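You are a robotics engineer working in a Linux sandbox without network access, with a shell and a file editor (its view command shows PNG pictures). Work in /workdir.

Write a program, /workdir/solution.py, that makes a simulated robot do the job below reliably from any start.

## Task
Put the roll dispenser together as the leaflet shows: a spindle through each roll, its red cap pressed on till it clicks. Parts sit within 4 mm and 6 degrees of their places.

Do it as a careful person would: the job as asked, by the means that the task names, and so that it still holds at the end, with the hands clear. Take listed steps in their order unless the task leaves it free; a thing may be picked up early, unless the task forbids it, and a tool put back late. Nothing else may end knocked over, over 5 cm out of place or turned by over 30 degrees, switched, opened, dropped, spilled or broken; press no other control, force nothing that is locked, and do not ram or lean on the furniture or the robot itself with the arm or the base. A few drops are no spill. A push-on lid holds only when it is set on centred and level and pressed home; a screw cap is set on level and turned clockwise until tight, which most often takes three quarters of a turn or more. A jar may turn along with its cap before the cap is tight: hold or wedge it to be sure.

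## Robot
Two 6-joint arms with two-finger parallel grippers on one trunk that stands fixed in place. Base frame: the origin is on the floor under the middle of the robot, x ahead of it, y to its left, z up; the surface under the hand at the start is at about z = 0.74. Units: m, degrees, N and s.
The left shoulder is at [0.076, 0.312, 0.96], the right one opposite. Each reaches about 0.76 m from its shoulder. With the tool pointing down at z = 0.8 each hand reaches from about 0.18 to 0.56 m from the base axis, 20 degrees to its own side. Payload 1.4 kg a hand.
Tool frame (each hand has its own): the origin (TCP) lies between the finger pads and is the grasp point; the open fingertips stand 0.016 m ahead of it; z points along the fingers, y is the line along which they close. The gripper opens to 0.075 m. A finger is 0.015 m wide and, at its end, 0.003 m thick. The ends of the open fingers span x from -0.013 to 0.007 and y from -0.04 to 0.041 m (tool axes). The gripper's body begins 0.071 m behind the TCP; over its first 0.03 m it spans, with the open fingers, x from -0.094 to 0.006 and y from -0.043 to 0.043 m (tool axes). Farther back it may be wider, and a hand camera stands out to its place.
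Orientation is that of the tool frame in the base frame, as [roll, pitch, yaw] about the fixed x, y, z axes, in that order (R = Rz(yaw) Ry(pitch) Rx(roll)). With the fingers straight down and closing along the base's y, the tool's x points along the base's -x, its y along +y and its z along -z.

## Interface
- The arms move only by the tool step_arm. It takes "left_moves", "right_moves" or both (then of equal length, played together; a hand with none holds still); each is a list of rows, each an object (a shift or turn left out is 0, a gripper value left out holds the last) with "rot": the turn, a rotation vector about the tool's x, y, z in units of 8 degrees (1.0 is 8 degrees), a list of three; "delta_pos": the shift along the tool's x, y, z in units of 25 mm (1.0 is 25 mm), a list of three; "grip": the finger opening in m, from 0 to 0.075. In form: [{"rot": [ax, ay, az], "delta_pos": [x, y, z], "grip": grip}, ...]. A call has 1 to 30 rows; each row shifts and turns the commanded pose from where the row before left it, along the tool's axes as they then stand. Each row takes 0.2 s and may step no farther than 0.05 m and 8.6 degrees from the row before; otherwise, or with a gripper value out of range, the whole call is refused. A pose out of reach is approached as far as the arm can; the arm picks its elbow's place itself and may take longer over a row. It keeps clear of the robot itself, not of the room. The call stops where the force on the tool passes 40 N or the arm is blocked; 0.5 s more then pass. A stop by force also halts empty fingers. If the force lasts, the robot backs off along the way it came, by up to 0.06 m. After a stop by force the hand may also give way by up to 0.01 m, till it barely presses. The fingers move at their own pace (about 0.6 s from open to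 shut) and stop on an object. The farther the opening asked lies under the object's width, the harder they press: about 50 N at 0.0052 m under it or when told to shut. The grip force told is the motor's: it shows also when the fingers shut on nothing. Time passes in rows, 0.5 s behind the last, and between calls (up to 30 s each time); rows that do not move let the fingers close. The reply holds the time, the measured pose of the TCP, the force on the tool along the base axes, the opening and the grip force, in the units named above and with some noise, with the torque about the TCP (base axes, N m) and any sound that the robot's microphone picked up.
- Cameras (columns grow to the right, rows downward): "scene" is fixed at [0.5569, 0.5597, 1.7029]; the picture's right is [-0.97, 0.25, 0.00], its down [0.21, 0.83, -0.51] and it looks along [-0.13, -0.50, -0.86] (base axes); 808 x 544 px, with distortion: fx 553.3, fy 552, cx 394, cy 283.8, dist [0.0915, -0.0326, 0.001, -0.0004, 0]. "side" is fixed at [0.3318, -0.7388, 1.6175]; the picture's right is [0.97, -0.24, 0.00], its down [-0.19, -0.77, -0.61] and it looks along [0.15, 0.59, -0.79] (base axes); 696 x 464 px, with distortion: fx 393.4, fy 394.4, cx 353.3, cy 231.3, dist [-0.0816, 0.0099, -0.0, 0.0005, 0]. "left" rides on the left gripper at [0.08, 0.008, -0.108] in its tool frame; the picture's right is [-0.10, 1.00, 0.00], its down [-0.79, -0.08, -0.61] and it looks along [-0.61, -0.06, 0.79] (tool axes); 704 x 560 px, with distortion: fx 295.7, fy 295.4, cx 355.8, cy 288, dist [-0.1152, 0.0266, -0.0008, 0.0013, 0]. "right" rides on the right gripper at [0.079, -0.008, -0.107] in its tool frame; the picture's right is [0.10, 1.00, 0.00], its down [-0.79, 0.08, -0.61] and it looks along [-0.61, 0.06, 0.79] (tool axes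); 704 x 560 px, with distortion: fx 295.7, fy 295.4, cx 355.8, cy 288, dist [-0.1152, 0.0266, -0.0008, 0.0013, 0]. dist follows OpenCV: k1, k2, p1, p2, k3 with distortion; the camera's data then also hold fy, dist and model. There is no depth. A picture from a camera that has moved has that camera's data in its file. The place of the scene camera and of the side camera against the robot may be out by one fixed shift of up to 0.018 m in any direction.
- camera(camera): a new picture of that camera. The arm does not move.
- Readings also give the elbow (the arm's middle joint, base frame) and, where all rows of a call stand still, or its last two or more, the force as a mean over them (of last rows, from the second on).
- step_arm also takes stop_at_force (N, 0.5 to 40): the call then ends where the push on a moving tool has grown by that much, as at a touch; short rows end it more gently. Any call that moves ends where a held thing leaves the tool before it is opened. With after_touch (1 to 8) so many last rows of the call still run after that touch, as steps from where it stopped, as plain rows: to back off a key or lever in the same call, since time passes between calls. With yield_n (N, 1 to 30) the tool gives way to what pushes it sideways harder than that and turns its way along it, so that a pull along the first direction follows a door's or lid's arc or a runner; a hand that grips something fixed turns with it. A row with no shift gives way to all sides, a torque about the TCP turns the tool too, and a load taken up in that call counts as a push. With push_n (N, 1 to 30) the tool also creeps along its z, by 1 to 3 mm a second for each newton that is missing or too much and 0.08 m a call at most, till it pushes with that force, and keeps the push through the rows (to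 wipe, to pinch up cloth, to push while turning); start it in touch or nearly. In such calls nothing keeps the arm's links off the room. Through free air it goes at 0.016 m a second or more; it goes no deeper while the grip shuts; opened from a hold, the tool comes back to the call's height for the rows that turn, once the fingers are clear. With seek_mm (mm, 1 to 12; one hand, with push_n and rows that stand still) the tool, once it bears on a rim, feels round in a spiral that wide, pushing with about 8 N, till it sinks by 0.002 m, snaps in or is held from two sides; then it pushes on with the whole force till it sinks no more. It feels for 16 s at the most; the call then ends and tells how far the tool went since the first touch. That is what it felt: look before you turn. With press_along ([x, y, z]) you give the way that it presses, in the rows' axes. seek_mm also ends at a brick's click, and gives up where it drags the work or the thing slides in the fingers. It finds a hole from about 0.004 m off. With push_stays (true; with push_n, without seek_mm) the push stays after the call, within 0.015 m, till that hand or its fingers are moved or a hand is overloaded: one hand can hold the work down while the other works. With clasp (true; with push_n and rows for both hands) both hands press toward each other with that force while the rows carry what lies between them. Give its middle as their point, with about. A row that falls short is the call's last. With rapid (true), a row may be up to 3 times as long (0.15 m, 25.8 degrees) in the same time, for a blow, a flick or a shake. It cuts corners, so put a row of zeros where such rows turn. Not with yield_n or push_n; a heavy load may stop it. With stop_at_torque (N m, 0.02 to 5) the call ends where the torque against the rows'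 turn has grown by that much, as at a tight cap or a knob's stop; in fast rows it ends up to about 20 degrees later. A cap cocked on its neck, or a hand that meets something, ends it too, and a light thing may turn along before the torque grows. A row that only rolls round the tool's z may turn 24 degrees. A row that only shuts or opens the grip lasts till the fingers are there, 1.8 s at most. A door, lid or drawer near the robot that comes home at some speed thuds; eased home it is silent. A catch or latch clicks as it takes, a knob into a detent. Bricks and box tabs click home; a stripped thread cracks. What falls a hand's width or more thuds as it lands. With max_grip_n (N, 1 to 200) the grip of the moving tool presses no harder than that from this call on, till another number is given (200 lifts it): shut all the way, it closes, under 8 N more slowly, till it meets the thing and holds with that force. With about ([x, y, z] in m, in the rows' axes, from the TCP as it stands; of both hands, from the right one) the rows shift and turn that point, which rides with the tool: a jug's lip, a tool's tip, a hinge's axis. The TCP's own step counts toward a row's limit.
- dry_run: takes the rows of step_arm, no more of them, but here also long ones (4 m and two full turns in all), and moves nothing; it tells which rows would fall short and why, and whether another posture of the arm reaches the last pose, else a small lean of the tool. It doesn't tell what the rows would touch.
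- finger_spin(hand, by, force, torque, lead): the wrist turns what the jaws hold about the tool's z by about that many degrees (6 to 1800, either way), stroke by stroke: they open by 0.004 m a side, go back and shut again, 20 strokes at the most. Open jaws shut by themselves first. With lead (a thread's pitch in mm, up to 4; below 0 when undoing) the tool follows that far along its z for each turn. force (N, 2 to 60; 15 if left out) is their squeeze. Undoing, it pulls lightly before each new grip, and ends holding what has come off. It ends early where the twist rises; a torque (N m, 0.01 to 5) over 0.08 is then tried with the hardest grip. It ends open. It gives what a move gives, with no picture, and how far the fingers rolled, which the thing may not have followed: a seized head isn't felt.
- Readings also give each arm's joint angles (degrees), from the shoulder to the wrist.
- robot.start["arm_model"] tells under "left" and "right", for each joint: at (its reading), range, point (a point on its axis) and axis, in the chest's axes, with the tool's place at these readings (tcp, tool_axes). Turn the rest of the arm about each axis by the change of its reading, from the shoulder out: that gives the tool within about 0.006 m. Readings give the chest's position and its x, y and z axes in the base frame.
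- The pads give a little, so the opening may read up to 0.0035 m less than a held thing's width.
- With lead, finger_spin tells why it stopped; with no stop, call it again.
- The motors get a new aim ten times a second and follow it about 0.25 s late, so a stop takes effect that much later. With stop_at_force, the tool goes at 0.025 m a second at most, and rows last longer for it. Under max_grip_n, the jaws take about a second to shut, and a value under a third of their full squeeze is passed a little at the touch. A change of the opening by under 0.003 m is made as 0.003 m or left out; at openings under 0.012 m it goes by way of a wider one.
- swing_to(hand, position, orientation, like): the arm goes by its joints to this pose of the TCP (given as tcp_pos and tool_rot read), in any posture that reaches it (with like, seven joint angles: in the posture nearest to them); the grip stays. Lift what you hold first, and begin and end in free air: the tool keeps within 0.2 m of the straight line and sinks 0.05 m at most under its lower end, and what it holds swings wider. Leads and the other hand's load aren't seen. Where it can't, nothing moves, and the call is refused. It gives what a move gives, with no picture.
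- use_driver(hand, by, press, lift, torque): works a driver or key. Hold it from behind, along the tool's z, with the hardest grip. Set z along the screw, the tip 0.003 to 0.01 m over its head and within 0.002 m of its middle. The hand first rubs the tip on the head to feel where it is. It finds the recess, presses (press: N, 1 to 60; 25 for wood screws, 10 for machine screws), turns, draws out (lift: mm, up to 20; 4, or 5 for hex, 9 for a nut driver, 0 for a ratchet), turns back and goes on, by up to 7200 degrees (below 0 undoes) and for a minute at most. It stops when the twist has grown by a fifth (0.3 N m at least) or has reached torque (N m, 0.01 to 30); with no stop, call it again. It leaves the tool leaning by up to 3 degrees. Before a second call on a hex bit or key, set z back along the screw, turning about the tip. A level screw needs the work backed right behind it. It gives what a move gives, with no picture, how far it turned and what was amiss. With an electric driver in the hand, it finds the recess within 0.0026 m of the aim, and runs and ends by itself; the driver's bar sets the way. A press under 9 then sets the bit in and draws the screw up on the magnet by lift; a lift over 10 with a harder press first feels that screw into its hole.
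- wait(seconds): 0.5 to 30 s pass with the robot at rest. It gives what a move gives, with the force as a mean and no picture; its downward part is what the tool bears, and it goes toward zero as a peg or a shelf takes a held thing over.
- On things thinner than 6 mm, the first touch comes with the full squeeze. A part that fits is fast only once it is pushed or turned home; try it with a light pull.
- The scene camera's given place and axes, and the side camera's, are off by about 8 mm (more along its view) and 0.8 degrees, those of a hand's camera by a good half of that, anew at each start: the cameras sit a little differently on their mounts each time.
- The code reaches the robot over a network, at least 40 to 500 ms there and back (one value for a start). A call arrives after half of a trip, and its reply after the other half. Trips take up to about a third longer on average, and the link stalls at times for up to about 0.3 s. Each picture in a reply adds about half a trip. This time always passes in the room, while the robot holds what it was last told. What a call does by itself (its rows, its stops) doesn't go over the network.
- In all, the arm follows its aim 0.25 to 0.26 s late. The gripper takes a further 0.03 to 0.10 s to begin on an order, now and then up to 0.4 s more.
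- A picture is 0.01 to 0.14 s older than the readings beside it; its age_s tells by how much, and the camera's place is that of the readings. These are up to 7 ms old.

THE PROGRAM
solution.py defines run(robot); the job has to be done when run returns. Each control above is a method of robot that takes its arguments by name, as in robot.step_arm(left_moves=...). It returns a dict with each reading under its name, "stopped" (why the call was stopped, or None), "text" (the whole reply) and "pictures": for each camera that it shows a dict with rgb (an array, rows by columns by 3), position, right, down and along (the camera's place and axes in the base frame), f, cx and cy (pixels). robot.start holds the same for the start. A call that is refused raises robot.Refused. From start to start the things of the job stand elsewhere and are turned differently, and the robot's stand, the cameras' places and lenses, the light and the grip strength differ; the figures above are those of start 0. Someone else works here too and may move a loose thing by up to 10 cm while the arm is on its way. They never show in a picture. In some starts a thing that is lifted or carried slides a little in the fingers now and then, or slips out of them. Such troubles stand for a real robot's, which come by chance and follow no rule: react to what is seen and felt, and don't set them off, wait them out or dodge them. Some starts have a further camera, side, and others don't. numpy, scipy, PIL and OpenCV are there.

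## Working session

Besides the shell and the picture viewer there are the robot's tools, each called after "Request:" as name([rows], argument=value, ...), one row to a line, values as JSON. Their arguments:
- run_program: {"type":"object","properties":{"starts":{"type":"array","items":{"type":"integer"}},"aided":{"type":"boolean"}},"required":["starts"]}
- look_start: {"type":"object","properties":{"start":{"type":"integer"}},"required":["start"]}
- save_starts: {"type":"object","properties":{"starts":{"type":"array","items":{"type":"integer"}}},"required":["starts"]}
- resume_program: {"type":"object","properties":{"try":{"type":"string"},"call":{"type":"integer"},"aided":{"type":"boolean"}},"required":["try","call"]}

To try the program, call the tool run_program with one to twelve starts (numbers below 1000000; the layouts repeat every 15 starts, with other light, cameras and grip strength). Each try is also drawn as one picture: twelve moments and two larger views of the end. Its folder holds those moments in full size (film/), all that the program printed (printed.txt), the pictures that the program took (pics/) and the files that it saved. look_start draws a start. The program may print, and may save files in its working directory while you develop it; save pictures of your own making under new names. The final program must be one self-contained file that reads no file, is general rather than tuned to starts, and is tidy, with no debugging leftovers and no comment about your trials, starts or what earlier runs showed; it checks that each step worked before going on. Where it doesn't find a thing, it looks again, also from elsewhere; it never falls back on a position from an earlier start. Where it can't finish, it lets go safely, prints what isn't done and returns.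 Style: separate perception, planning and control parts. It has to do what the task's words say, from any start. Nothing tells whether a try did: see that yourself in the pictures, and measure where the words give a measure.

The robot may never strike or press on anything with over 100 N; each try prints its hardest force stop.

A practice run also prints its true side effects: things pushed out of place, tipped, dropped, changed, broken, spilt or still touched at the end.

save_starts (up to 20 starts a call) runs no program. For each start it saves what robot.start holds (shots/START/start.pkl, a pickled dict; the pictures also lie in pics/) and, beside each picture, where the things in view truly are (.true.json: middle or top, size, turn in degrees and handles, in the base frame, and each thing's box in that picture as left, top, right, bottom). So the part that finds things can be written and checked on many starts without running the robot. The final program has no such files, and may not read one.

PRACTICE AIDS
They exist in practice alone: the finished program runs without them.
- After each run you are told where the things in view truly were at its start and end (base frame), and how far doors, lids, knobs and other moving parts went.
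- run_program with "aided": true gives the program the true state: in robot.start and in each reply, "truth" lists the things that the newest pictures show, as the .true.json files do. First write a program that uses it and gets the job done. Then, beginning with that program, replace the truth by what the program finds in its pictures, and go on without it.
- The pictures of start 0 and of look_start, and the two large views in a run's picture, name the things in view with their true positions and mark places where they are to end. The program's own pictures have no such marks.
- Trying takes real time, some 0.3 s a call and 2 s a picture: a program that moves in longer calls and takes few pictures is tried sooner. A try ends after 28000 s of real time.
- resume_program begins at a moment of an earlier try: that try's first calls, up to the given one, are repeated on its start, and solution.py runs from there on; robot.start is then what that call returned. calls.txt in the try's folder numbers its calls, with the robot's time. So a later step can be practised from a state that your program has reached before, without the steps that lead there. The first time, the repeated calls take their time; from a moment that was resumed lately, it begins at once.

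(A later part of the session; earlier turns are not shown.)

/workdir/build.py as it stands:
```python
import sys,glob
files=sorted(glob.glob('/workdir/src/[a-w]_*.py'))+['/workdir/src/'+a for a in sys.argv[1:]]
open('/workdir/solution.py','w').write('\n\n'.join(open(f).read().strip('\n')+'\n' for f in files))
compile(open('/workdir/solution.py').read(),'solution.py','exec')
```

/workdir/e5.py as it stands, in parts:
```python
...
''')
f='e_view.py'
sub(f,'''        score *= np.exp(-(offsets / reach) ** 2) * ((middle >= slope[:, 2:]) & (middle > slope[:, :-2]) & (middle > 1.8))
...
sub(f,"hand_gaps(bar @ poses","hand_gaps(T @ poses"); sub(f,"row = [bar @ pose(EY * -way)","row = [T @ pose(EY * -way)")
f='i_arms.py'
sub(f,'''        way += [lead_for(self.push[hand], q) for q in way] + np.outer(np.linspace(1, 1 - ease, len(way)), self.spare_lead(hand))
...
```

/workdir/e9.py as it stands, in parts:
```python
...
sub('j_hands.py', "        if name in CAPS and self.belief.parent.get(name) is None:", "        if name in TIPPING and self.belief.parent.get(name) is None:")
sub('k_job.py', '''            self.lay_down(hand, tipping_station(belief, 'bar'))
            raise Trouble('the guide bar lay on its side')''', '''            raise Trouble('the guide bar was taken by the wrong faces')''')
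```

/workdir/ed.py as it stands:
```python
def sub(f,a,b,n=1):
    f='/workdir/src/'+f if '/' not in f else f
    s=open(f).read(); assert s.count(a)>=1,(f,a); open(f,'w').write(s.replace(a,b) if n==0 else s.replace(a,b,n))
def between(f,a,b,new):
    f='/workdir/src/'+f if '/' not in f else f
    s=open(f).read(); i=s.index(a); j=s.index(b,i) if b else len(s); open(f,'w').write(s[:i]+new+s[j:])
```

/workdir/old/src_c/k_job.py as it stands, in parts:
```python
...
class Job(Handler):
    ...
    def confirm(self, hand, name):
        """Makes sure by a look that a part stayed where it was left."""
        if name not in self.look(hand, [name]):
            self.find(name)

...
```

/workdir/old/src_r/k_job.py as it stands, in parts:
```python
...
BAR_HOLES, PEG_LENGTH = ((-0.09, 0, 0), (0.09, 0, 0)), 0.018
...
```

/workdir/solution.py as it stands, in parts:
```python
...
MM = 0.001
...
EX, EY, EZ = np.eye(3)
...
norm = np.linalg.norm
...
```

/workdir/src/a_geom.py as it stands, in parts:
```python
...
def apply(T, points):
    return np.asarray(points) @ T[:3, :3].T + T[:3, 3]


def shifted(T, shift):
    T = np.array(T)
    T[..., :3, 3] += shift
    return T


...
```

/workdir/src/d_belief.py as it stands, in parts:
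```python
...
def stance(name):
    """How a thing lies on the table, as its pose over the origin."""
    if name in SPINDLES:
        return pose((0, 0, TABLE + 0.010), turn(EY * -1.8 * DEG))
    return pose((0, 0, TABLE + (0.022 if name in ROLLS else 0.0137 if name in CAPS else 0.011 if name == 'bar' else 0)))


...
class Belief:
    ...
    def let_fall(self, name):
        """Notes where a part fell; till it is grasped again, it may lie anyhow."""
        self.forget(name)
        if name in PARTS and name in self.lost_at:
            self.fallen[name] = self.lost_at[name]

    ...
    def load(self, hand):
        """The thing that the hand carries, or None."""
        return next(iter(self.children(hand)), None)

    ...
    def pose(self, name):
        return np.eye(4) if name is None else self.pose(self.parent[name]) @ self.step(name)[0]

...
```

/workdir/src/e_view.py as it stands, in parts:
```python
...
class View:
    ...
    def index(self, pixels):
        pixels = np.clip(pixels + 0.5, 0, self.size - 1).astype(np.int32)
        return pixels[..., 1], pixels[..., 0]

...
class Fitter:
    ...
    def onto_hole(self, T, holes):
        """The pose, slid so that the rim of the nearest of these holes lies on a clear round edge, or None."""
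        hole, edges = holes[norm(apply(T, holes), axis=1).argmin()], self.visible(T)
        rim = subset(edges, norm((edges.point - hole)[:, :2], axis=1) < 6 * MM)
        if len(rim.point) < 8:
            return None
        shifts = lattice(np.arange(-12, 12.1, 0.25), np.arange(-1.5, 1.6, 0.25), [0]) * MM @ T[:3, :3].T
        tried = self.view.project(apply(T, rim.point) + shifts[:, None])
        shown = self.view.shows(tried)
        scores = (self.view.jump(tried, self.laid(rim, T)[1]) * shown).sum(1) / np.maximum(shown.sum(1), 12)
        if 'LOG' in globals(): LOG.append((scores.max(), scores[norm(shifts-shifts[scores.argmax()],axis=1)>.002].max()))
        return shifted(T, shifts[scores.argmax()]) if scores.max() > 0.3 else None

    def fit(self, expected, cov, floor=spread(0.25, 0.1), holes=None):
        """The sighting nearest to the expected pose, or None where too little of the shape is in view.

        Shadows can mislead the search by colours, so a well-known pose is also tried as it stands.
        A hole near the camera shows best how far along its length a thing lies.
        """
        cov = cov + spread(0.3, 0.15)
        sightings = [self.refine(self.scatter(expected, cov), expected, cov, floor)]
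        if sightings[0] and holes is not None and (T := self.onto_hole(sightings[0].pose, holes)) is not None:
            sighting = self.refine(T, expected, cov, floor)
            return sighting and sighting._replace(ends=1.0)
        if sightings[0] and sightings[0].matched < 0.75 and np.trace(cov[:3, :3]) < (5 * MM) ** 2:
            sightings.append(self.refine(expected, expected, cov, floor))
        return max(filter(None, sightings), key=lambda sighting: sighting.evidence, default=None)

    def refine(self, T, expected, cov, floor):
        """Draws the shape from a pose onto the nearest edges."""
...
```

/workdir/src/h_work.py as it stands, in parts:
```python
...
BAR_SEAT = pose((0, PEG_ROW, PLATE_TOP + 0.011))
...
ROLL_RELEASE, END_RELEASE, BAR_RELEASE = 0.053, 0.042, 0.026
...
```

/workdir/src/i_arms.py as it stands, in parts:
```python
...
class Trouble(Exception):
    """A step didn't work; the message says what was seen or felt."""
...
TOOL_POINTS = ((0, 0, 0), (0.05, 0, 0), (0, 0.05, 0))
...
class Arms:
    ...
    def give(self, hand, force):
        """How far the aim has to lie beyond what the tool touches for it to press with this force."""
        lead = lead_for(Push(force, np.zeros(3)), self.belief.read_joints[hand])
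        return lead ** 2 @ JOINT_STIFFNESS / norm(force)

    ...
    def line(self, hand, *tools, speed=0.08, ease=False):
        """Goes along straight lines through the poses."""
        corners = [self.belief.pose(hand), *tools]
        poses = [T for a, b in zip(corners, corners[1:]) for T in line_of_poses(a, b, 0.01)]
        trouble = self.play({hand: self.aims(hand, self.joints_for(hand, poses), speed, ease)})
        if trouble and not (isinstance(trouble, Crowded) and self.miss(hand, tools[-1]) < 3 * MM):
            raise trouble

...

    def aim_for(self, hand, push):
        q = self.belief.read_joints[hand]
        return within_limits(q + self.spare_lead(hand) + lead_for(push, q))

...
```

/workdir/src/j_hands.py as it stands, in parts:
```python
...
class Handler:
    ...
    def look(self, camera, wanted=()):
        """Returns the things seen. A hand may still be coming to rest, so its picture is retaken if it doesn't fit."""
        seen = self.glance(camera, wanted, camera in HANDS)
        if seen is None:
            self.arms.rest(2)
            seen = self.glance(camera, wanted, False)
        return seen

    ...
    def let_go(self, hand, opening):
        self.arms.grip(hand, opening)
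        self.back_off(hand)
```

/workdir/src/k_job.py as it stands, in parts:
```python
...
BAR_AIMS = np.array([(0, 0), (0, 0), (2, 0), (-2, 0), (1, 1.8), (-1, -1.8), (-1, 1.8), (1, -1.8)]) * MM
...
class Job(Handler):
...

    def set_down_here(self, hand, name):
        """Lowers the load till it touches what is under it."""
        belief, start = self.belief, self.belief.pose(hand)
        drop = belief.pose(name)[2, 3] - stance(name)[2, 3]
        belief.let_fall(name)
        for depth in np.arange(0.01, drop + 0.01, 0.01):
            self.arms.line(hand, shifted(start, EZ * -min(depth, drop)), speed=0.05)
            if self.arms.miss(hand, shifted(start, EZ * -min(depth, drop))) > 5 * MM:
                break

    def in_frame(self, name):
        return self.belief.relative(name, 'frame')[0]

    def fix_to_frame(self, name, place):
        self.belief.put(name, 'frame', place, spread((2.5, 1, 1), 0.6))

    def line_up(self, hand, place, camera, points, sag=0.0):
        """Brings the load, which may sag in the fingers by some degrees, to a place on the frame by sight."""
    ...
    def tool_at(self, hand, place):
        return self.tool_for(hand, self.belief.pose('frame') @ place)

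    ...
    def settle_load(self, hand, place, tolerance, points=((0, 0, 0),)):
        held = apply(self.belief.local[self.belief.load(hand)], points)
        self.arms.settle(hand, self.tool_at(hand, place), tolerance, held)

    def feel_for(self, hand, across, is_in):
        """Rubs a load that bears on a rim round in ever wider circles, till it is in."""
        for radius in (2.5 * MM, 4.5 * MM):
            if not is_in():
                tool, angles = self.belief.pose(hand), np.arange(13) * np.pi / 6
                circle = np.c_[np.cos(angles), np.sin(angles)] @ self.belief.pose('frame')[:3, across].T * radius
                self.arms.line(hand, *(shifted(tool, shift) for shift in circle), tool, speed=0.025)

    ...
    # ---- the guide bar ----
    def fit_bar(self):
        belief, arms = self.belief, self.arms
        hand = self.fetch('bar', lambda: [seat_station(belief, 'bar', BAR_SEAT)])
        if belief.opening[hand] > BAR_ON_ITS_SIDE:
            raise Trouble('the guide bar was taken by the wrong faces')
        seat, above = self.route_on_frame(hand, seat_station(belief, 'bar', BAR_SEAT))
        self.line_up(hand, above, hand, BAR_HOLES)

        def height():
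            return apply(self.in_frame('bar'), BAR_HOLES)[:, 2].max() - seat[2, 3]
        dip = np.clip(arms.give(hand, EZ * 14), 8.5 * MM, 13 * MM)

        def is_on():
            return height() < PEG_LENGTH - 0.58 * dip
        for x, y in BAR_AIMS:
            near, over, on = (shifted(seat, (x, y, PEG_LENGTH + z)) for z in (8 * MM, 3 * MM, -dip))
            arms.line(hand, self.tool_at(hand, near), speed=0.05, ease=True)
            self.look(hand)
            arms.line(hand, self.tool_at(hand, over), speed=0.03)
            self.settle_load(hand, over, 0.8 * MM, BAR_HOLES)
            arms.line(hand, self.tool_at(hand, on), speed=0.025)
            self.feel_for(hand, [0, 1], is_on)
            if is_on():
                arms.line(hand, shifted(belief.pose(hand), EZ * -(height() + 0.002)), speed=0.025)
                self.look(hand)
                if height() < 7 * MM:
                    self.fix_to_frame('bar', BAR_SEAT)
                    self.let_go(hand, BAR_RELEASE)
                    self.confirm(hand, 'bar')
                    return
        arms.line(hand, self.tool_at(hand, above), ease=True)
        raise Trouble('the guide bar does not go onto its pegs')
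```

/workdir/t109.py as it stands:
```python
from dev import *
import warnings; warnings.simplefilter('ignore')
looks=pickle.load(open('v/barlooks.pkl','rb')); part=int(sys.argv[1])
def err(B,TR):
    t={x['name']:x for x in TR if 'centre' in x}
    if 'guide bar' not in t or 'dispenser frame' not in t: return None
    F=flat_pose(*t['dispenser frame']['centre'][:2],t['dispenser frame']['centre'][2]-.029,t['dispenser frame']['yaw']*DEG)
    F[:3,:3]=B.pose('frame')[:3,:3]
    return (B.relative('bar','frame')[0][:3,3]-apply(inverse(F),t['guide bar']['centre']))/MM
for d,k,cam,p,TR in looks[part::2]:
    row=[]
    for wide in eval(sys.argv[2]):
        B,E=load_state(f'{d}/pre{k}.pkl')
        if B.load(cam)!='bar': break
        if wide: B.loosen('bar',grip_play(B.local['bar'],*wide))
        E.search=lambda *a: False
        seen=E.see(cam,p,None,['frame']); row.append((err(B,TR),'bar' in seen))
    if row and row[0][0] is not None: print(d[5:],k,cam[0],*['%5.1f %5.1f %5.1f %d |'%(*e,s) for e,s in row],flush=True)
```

```bash
cd /workdir; cat > e1.py <<'E'
from ed import *
sub('e_view.py','''        if 'LOG' in globals(): LOG.append((scores.max(), scores[norm(shifts-shifts[scores.argmax()],axis=1)>.002].max()))
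''','')
sub('e_view.py','scores.max() > 0.3 else','scores.max() > 0.4 else')
sub('e_view.py','sighting = self.refine(T, expected, cov, floor)','sighting = self.refine(T, T, cov, floor)')
sub('i_arms.py','''    def aim_for(self, hand, push):''','''    def sink(self, hand, depth, points=TOOL_POINTS[:1]):
        """Lowers the tool in steps too short to press hard; returns whether nothing held any of its points up."""
        start, most = self.belief.pose(hand), np.clip(self.give(hand, EZ * 14), 3 * MM, 13 * MM)
        count = int(depth / most) + 1
        for done in range(1, count + 1):
            self.line(hand, shifted(self.belief.pose(hand), EZ * -depth / count), speed=0.025)
            sunk = (apply(start, points) - apply(self.belief.pose(hand), points))[:, 2].min()
            if depth * done / count - sunk > max(most / 2, 3 * MM):
                return False
        return True

    def aim_for(self, hand, push):''')
between('k_job.py','    def set_down_here(','    def in_frame(','''    def set_down_here(self, hand, name):
        """Lowers the load till it touches what is under it."""
        drop = self.belief.pose(name)[2, 3] - stance(name)[2, 3]
        self.belief.let_fall(name)
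        with contextlib.suppress(Trouble):
            self.arms.sink(hand, drop)

''')
s=open('src/k_job.py').read()
s=s[:s.index("        self.line_up(hand, above, hand, BAR_HOLES)")]+'''        self.line_up(hand, above, hand, BAR_HOLES)
        try:
            if not any(self.lower_bar(hand, seat, aim) for aim in BAR_AIMS):
                raise Trouble('the guide bar does not go onto its pegs')
        except Trouble:
            if belief.load(hand):
                self.arms.line(hand, self.tool_at(hand, above), ease=True)
            raise
        self.fix_to_frame('bar', BAR_SEAT)
        self.let_go(hand, BAR_RELEASE)
        self.confirm(hand, 'bar')

    def lower_bar(self, hand, seat, aim):
        """Returns whether the bar, aimed this far beside its seat, went down over the pegs."""
        arms = self.arms

        def height():
            return apply(self.in_frame('bar'), BAR_HOLES)[:, 2].max() - seat[2, 3]
        near, over = (shifted(seat, (*aim, PEG_LENGTH + gap)) for gap in (8 * MM, 3 * MM))
        arms.line(hand, self.tool_at(hand, near), speed=0.05, ease=True)
        self.look(hand)
        arms.line(hand, self.tool_at(hand, over), speed=0.03)
        self.settle_load(hand, over, 0.8 * MM, BAR_HOLES)
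        holes = apply(self.belief.local['bar'], BAR_HOLES)
        if not arms.sink(hand, height() - 0.4 * PEG_LENGTH, holes):
            entered = max(height() - 2.5 * MM, 0.6 * PEG_LENGTH)
            self.feel_for(hand, [0, 1], lambda: height() < entered)
            if height() > entered:
                return False
        arms.sink(hand, height() + 2 * MM, holes)
        self.look(hand)
        return height() < 7 * MM
'''
s=s.replace('''    def fit_bar(self):
        belief, arms = self.belief, self.arms
''','''    def fit_bar(self):
        belief = self.belief
''')
open('src/k_job.py','w').write(s)
E
python3 e1.py; cat fall.sh; grep -n "def \|class " fake*.py 2>/dev/null | head -30; (python3 t109.py 0 "[None]" > v/b0.txt & ./fall.sh 0 | tail -20; wait); cat v/b0.txt | sort | awk '{if($1!=l){printf "\n%s: ",$1; l=$1}; printf "[%s %s%s] ",$4,$6,($7==1?"":"!")}' | cut -c10-250 | paste -sd' ' | fold -w 220
```

```text
#!/bin/bash
# usage: fall.sh [jitter]
j=${1:-0}
(python3 fake.py 0 0.$j 2.$j 4.$j 6.$j 8.$j 10.$j 12.$j > f0.txt 2>&1 ) & python3 fake.py 0 1.$j 3.$j 5.$j 7.$j 9.$j 11.$j 13.$j 14.$j > f1.txt 2>&1; wait; grep -hv "put together" f0.txt f1.txt | cut -c1-330 | uniq -c
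8:def tops():
15:def near(sh,p):
18:class Fake:
19:    class Refused(Exception): pass
20:    def __init__(s,start,verbose=0,jitter=0):
34:    def reply(s):
39:    def enter(s):
42:    def wait(s,seconds): s.enter(); s.t+=seconds; return s.reply()
43:    def camera(s,camera): s.enter(); s.pics+=1; s.t+=0.7; r=s.reply(); r['pictures']={camera:None}; return r
44:    def step_arm(s,left_moves=None,right_moves=None,max_grip_n=None,rapid=False):
68:    def check(s,h):
71:        def note(a,b,d):
81:    def grip(s,h,g):
101:class FakeEyes:
102:    def __init__(s,B,R): s.B,s.R=B,R
103:    def see(s,name,picture,tool=None,wanted=(),choosy=False):
118:def trial(start,verbose=0,jitter=0):
      1 == 0: t 513 calls 268 pics 51 compute 16 (worst 9.1) real~24 min frame [395.  40.] -84 takes 15 {('seat_roll', 'right', 'frame'): -0.3}
      1 == 2: t 484 calls 255 pics 48 compute 11 (worst 6.0) real~23 min frame [365.  40.] -84 takes 14 {('fit_bar', 'bar', 'frame'): -0.9}
      1 == 4: t 545 calls 281 pics 54 compute 21 (worst 7.4) real~26 min frame [ 425. -160.] -90 takes 16 
      1 == 6: t 524 calls 267 pics 51 compute 16 (worst 6.7) real~25 min frame [365. 240.] -72 takes 15 {('fit_bar', 'bar', 'frame'): -0.9}
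      1 == 8: t 590 calls 305 pics 59 compute 24 (worst 10.2) real~28 min frame [425. 340.] -108 takes 18 
      1 == 10: t 587 calls 306 pics 60 compute 15 (worst 3.6) real~27 min frame [365. 340.] -96 takes 18 
      1 == 12: t 474 calls 253 pics 48 compute 9 (worst 4.6) real~23 min frame [380.  60.] -72 takes 14 
      1 == 1: t 569 calls 292 pics 57 compute 14 (worst 4.5) real~27 min frame [440. 300.] -108 takes 17 
      1 == 3: t 529 calls 274 pics 53 compute 14 (worst 5.2) real~25 min frame [335. 140.] -90 takes 15 {('hook', 'right', 'bar'): -1.2, ('fit_bar', 'bar', 'frame'): -0.9}
      1 == 5: t 544 calls 283 pics 53 compute 21 (worst 12.2) real~26 min frame [ 350. -180.] -78 takes 16 
      1 == 7: t 512 calls 267 pics 51 compute 13 (worst 6.1) real~24 min frame [440. 100.] -72 takes 15 {('fit_cap', 'left', 'spindle 1'): -0.4}
      1 == 9: t 505 calls 265 pics 51 compute 11 (worst 5.2) real~24 min frame [380. 100.] -102 takes 15 
      1 == 11: t 574 calls 293 pics 57 compute 25 (worst 9.1) real~27 min frame [ 365. -220.] -114 takes 17 {('shift', 'right', 'table'): -0.2}
      1 == 13: t 473 calls 254 pics 48 compute 7 (worst 3.6) real~23 min frame [425. 100.] -78 takes 14 {('fit_bar', 'bar', 'frame'): -0.7}
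      1 == 14: t 621 calls 312 pics 60 compute 22 (worst 6.7) real~29 min frame [ 470. -140.] -96 takes 18 {('fit_bar', 'bar', 'frame'): -0.7}
 138: [-1.1 -0.8] [-1.6 -1.3]  140: [-1.2 -0.9]  142: [-0.8 -0.9] [-3.3 -1.3]  146: [0.9 -1.9]  147: [-0.6 -0.1] [-1.9 -1.1]  149: [0.9 -0.9] [-0.4 -1.2]  150: [1.4 0.1] [1.1 -0.4]  151: [0.0 -0.5]  152: [-0.4 -0.2] [-0.
6 -0.3]  153: [-1.5 -1.9] [-1.6 -1.2]  154: [-0.2 -1.3] [-0.5 -0.1] [0.2 -1.0]  156: [-0.3 -1.4] [-0.3 -1.1]  158: [-0.1 0.9] [1.8 3.9] [-0.6 0.4] [-2.2 -1.1]  159: [-2.0 -0.1!] [-0.5 -1.2]  160: [0.5 1.9] [-0.0 0.4]  16
3: [-0.2 -0.6]  164: [0.6 -0.6] [-0.1 2.0]  165: [1.4 0.5] [-0.5 -1.3]  166: [-0.2 0.1]  167: [0.3 -1.0] [0.3 -0.8]  168: [-0.8 -0.3] [-1.3 -0.9] [-1.7 -0.5] [-0.7 0.8] [-1.0 -1.4]  169: [0.6 -0.5] [0.1 -0.9]  170: [-1.6
 -1.3]  172: [0.3 0.5] [-0.4 0.6]  173: [-1.3 -0.8]  174: [0.2 -0.7] [2.8 2.8]  175: [0.9 -0.6] [0.4 -0.4]  176: [0.3 -0.1]  152: [0.8 -0.6] [-0.1 -0.4]  165: [2.7 -0.4] [2.0 -3.1] [2.5 -3.1] [1.8 -2.6] [0.6 -3.0] [1.2 0
.3] [0.2 -0.8]  175: [2.0 1.1] [0.9 -0.5]  178: [-0.1 -0.3] [0.0 -0.8]  179: [0.6 -1.9] [0.3 -2.1]  181: [-0.6 -1.0]  184: [0.5 -0.6] [1.0 -0.4] [1.0 -0.2]  185: [-0.0 -0.7] [-1.1 -1.2]  188: [-1.2 -0.8] 
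```

```bash
cd /workdir; cat src/x_dev.py | head -105; sed -n 195,203p runs/040_start183/calls.txt | cut -c1-200; ls runs/040_start183 | grep step | tr '\n' ' '
```

```text
import pickle, time, os, traceback
np.set_printoptions(precision=1, suppress=True, linewidth=200)
TW = np.array([MM]*3+[DEG]*3)
KIND={'dispenser frame':['frame'],'spindle rest':['rest'],'food bag refill':['green roll'],'cling film refill':['white roll'],'baking paper refill':['brown roll'],'guide bar':['bar'],'spindle':list(SPINDLES),'end cap':list(CAPS)}
TRACE = open('trace.txt', 'w')
def say(*a):
    print(*a, file=TRACE, flush=True)
class Recorder:
    def __init__(self, robot):
        self.robot, self.start, self.Refused, self.calls = robot, robot.start, robot.Refused, 0
        self.file = open('log.pkl', 'wb'); pickle.dump(('start', {}, robot.start), self.file); self.truth = robot.start.get('truth')
    def __getattr__(self, name):
        def call(**kw):
            r = getattr(self.robot, name)(**kw); self.calls += 1
            pickle.dump((name, kw, r), self.file); self.file.flush()
            if name == 'camera': self.truth = r.get('truth')
            return r
        return call
def short(n): return n.replace('spindle ', 's').replace(' roll', '').replace('ap ', '')
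def compare(B, TR, names=THINGS):
    out = []
    for n in names:
        if not B.knows(n): out.append(short(n)+':-'); continue
        T = B.pose(n); c = [t for t in TR or [] if n in KIND.get(t['name'], []) and 'centre' in t]
        if not c: out.append('%s:(%d,%d,%d/%d)' % (short(n), *(T[:3, 3]/MM).round(), round(heading(T)/DEG))); continue
        t = min(c, key=lambda t: norm(t['centre'][:2]-T[:2, 3])); yaw = t['yaw']-(90 if n in SPINDLES+CAPS else 0)
        d = (apply(T, (0, 0, .029 if n == 'frame' else .012 if n == 'rest' else 0))-t['centre'])/MM
        out.append('%s:%d,%d,%d/%d' % (short(n), *d.round(), round(wrap(heading(T)/DEG-yaw, 180 if n in ROLLS+('bar', 'rest') else 360))))
    return ' '.join(out)
def stack():
    return [f.name for f in traceback.extract_stack() if f.filename.endswith('solution.py') or f.filename == '<string>']
class DevArms(Arms):
    drop = None   # rows of carrying left till the load is let fall
    def play(self, aims, grips=None, **options):
        try:
            hand = next(iter(aims)); load = self.belief.load(hand)
            if self.drop is not None and load and load != 'frame' and len(aims) == 1 and not grips and not norm(self.push[hand].force):
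                own = aims[hand]
                if self.drop >= len(own): self.drop -= len(own)
                else:
                    k = self.drop; self.drop = None
                    if k > 27: super().play({hand: own[:k - 5]}); own = own[k - 5:]; k = 5
                    rows = self.rows(hand, own[:k + 2]); rows[k]['grip'] = min(OPEN, self.belief.opening[hand] + 0.016)
                    self.take(self.robot.step_arm(**{hand + '_moves': rows})); self.aim[hand] = self.belief.read_joints[hand]
                    self.take(self.robot.wait(seconds=0.5))
                    say('DROP', load, 'at', (self.belief.pose(load)[:3, 3] / MM).round())
                    self.belief.opening[hand] = 0.0
                    self.check_loads()
            return super().play(aims, grips, **options)
        finally:
            r, B = self.reply, self.belief
            for h in aims:
                load = B.load(h); rel = ''
                if load and load != 'frame' and B.knows('frame'):
                    T = B.relative(load, 'frame')[0]
                    if norm(T[:3, 3]) < 0.32:
                        rel = 'on frame %s %s' % (apply(T, (-.133, 0, 0) if load in SPINDLES else (-.09, 0, 0) if load not in CAPS else (0, 0, 0))/MM, apply(T, (.111, 0, 0))/MM if load in SPINDLES else apply(T, (.09, 0, 0))/MM if load not in CAPS else T[:3, 0]/DEG)
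                say('  %d t%.0f %s %s n%d at%s F%s w%.1f lead%s push%.0f' % (self.robot.calls, r['time'], '>'.join([f.name for f in traceback.extract_stack()][-4:-1]), h[0].upper(), len(aims[h]), (B.pose(h)[:3, 3]/MM).round().astype(int), np.round(r[h+'_wrist_force']).astype(int), r[h+'_width']/MM, np.round(self.spare_lead(h)/DEG).astype(int), norm(self.push[h].force)), rel, r['stopped'] or '', r.get('heard') or '')
class DevJob(Job):
    def __init__(self, robot):
        super().__init__(Recorder(robot))
        self.arms = DevArms(self.robot, self.belief)
        self.steps_run = 0
    def state(self):
        return ({k: v for k, v in self.belief.__dict__.items() if k != 'shapes'}, {k: v for k, v in self.eyes.__dict__.items() if k != 'belief'},
                {'aim': self.arms.aim, 'push': {h: tuple(p) for h, p in self.arms.push.items()}}, {k: v for k, v in self.__dict__.items() if k not in ('robot', 'belief', 'eyes', 'arms') and not callable(v)})
    def load(self, path):
        b, e, a, j = pickle.load(open(path, 'rb')); self.belief.__dict__.update(b); self.eyes.__dict__.update(e); self.arms.aim = a['aim']; self.__dict__.update(j)
        self.begin = lambda: None
    def glance(self, camera, wanted, choosy):
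        picture = self.robot.camera(camera=camera)['pictures'][camera]
        pickle.dump(self.state()+(wanted,), open('pre%d.pkl' % self.robot.calls, 'wb'))
        before, t = set(self.belief.known()), time.process_time()
        seen = self.eyes.see(camera, picture, self.arms.reading(camera) if camera in HANDS else None, wanted, choosy)
        if seen is None: say('%d RETAKE %s %.1fs' % (self.robot.calls, camera, time.process_time()-t)); return None
        B = self.belief; lost = [n for n in before if not B.knows(n)]
        say('%d LOOK %s by %s %.1fs' % (self.robot.calls, camera, traceback.extract_stack()[-3].name, time.process_time()-t), compare(B, self.robot.truth, [n for n in THINGS if n in seen and n != 'leaflet']),
            *(['MISSED', n] for n in wanted if n not in seen), *(['LOST', n] for n in lost))
        return seen
    def attempt(self, work, *a):
        try:
            work(*a); return True
        except Exception as trouble:
            say('TROUBLE', repr(trouble), [f.name for f in traceback.extract_tb(trouble.__traceback__)]); print('Setback', repr(trouble), 'call', self.robot.calls)
            if not isinstance(trouble, Trouble): say(traceback.format_exc())
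            self.troubles = getattr(self, 'troubles', 0) + 1
            if self.troubles > MOST_TROUBLES: raise Enough(str(trouble))
            return False
def traced(name):
    def method(self, *a, **k):
        pickle.dump(self.state(), open('step%d.pkl' % self.robot.calls, 'wb'))
        say('==== %s%s after call %d t%.0f' % (name, a, self.robot.calls, self.arms.reply['time']))
        return getattr(Job, name)(self, *a, **k)
    return method
for _name in ('look_for_fallen', 'place_frame', 'seat_roll', 'adjust', 'fit_spindle', 'fit_cap', 'fit_bar', 'inspect'):
    setattr(DevJob, _name, traced(_name))
RESUME, MOST_TROUBLES = None, 9
class Enough(Exception): pass
def run(robot):
    job = DevJob(robot)
    if RESUME: job.load(RESUME)
    try: job.run()
    except Exception: traceback.print_exc(limit=-5); say(traceback.format_exc())
    say('END', job.robot.calls, compare(job.belief, job.robot.truth))
    for n in job.belief.children('frame'): say('   ', n, job.belief.local[n][:3, 3]/MM)
195 310.6 s step_arm
196 310.8 s camera
197 311.9 s camera
198 313.6 s step_arm
199 314.6 s step_arm
200 315.5 s step_arm
201 316.5 s step_arm
202 317.5 s step_arm
203 318.5 s step_arm
step140.pkl step151.pkl step187.pkl step197.pkl step20.pkl step207.pkl step217.pkl step33.pkl step49.pkl step81.pkl step98.pkl 
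```

```bash
cd /workdir; python3 build.py x_dev.py; sed -i "s#^RESUME, MOST_TROUBLES = None, 9#RESUME, MOST_TROUBLES = '/workdir/runs/040_start183/step197.pkl', 9#" solution.py; grep -n "^RESUME" solution.py
```

```text
3303:RESUME, MOST_TROUBLES = '/workdir/runs/040_start183/step197.pkl', 9
```

Request:
resume_program(try="040_start183", call=197, aided=true)

```text
start 183: the program ran to its end; ended at 711 s after 267 calls; force stops 0; side effects: none; picture: runs/041_start183/film.png
truly, at the start (base frame, m): dispenser frame middle [0.506, 0.087, 0.769], turned -82.0 degrees; baking paper refill middle [0.491, 0.339, 0.762], turned -90.0 degrees; cling film refill middle [0.724, 0.385, 0.762], turned 4.0 degrees; food bag refill middle [0.351, 0.334, 0.762], turned 161.0 degrees; spindle middle [0.437, -0.209, 0.761], turned 2.0 degrees; spindle middle [0.497, -0.207, 0.761], turned 2.0 degrees; spindle middle [0.557, -0.205, 0.761], turned 2.0 degrees; guide bar middle [0.723, -0.259, 0.751], turned -79.0 degrees; end cap middle [0.44, 0.494, 0.754], turned -30.0 degrees; end cap middle [0.472, 0.552, 0.754], turned 35.0 degrees; end cap middle [0.603, 0.529, 0.754], turned -7.0 degrees; spindle rest middle [0.496, -0.196, 0.752], turned -88.0 degrees; foil sample middle [0.298, -0.699, 0.751], turned -2.0 degrees; paper sample middle [0.473, -0.704, 0.751], turned 3.0 degrees
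truly, at the end (base frame, m): dispenser frame middle [0.358, 0.126, 0.769], turned -82.0 degrees; baking paper refill middle [0.315, 0.122, 0.776], turned 98.0 degrees; cling film refill middle [0.373, 0.13, 0.776], turned -82.0 degrees; food bag refill middle [0.433, 0.137, 0.776], turned 98.0 degrees; spindle middle [0.375, 0.124, 0.776], turned -172.0 degrees; spindle middle [0.433, 0.133, 0.776], turned 8.0 degrees; spindle middle [0.314, 0.115, 0.776], turned 8.0 degrees; guide bar middle [0.27, 0.114, 0.765], turned 98.0 degrees; end cap middle [0.415, 0.262, 0.776], turned 8.0 degrees; end cap middle [0.357, 0.254, 0.776], turned 8.0 degrees; end cap middle [0.296, 0.245, 0.776], turned 8.0 degrees; foil sample middle [0.298, -0.699, 0.751], turned -2.0 degrees; spindle rest middle [0.496, -0.196, 0.752], turned -88.0 degrees; paper sample middle [0.473, -0.704, 0.751], turned 3.0 degrees
The dispenser is put together.
```

```bash
cd /workdir; head -14 runs/041_start183/trace.txt | cut -c1-170; sed -n '/==== fit_bar/,$p' runs/041_start183/trace.txt | grep -E "lower_bar|sink|feel" | cut -c1-200; python3 build.py x_dev.py; grep -n "^RESUME" solution.py
```

```text
==== adjust('green roll', 0) after call 0 t312
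  1 t313 park>retire>travel R n13 at[ 421 -109  925] F[1 1 0] w41.6 lead[0 0 0 0 0 0] push0   
  2 t315 park>part_hands>line L n5 at[281  73 929] F[ 2 -2  0] w74.8 lead[ 0  0  0 -1  0  1] push0   
  3 t316 park>part_hands>line R n4 at[ 463 -151  926] F[-3  0  0] w41.6 lead[0 0 0 0 1 0] push0   
  4 t320 park>retire>travel L n16 at[272 423 974] F[1 1 2] w74.8 lead[0 0 1 0 0 1] push0   
  5 t324 park>retire>travel R n12 at[ 273 -418  971] F[1 1 0] w41.6 lead[-1  0  0  0  0  1] push0   
  6 t327 approach>go>travel L n11 at[432 139 858] F[-3  1  0] w52.6 lead[ 0  0  1 -2  0  0] push0   
7 LOOK left by confirm 0.6s frame:-3,-4,1/-1 green:-3,-4,-1/-1 white:-2,-5,0/-1 brown:-3,-4,-1/-1 bar:-6,-9,0/-1 s2:-4,-5,1/0 s3:-3,-4,1/-1
  8 t329 close_in>descend>line L n4 at[432 138 812] F[1 1 1] w52.6 lead[0 0 0 1 0 0] push0   
  9 t330 close_in>descend>line L n3 at[430 136 782] F[0 1 1] w52.6 lead[ 0  0 -1  1  0  1] push0   
  10 t331 descend>settle>line L n1 at[431 136 782] F[-2  1  0] w52.6 lead[0 0 0 1 0 1] push0   
  11 t332 descend>settle>line L n1 at[430 138 781] F[ 2 -2  0] w52.6 lead[ 0  0 -1  1  0  1] push0   
  12 t333 descend>settle>line L n1 at[431 136 783] F[ 0  1 -2] w52.6 lead[ 0  0 -1  1  0  1] push0   
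  13 t335 take>close_in>grip L n1 at[430 135 784] F[ 2 -1  1] w43.5 lead[ 0  0 -1  1  0  1] push0   
  238 t667 <genexpr>>lower_bar>line R n3 at[274  83 810] F[1 1 0] w19.0 lead[ 0  0  1 -1  0  0] push0 on frame [-90.4 -84.5  52.6] [ 89.6 -86.5  52.8]  
239 LOOK right by lower_bar 1.0s frame:-3,-3,1/-1 green:-2,-4,0/-1 white:-3,-3,0/-1 brown:-3,-3,1/-1 bar:-3,-3,0/0 s3:-2,-2,2/-1
  240 t669 <genexpr>>lower_bar>line R n2 at[270  81 800] F[-1 -2  0] w19.0 lead[ 1 -1  2 -2 -1  0] push0 on frame [-89.  -90.   43.3] [ 91.  -90.2  43.7]  
  244 t673 lower_bar>sink>line R n2 at[270  81 797] F[0 0 0] w19.0 lead[ 0  0  1 -1 -1  0] push0 on frame [-89.2 -89.8  40.7] [ 90.8 -90.   40. ]  
  245 t674 lower_bar>sink>line R n2 at[270  81 790] F[0 0 0] w19.0 lead[ 1 -1  2 -2 -1  0] push0 on frame [-89.  -89.8  33.6] [ 91.  -90.   33.6]  
  246 t676 lower_bar>sink>line R n3 at[270  81 779] F[0 0 6] w19.0 lead[ 0  0  1 -2 -1  0] push0 on frame [-89.4 -90.4  22.8] [ 90.6 -90.1  22.4]  
247 LOOK right by lower_bar 0.9s frame:-3,-3,1/-1 green:-3,-3,0/-1 white:-3,-3,0/-1 brown:-4,-3,1/-1 bar:-3,-2,0/-1 s3:-2,-1,2/-1
3303:RESUME, MOST_TROUBLES = None, 9
```

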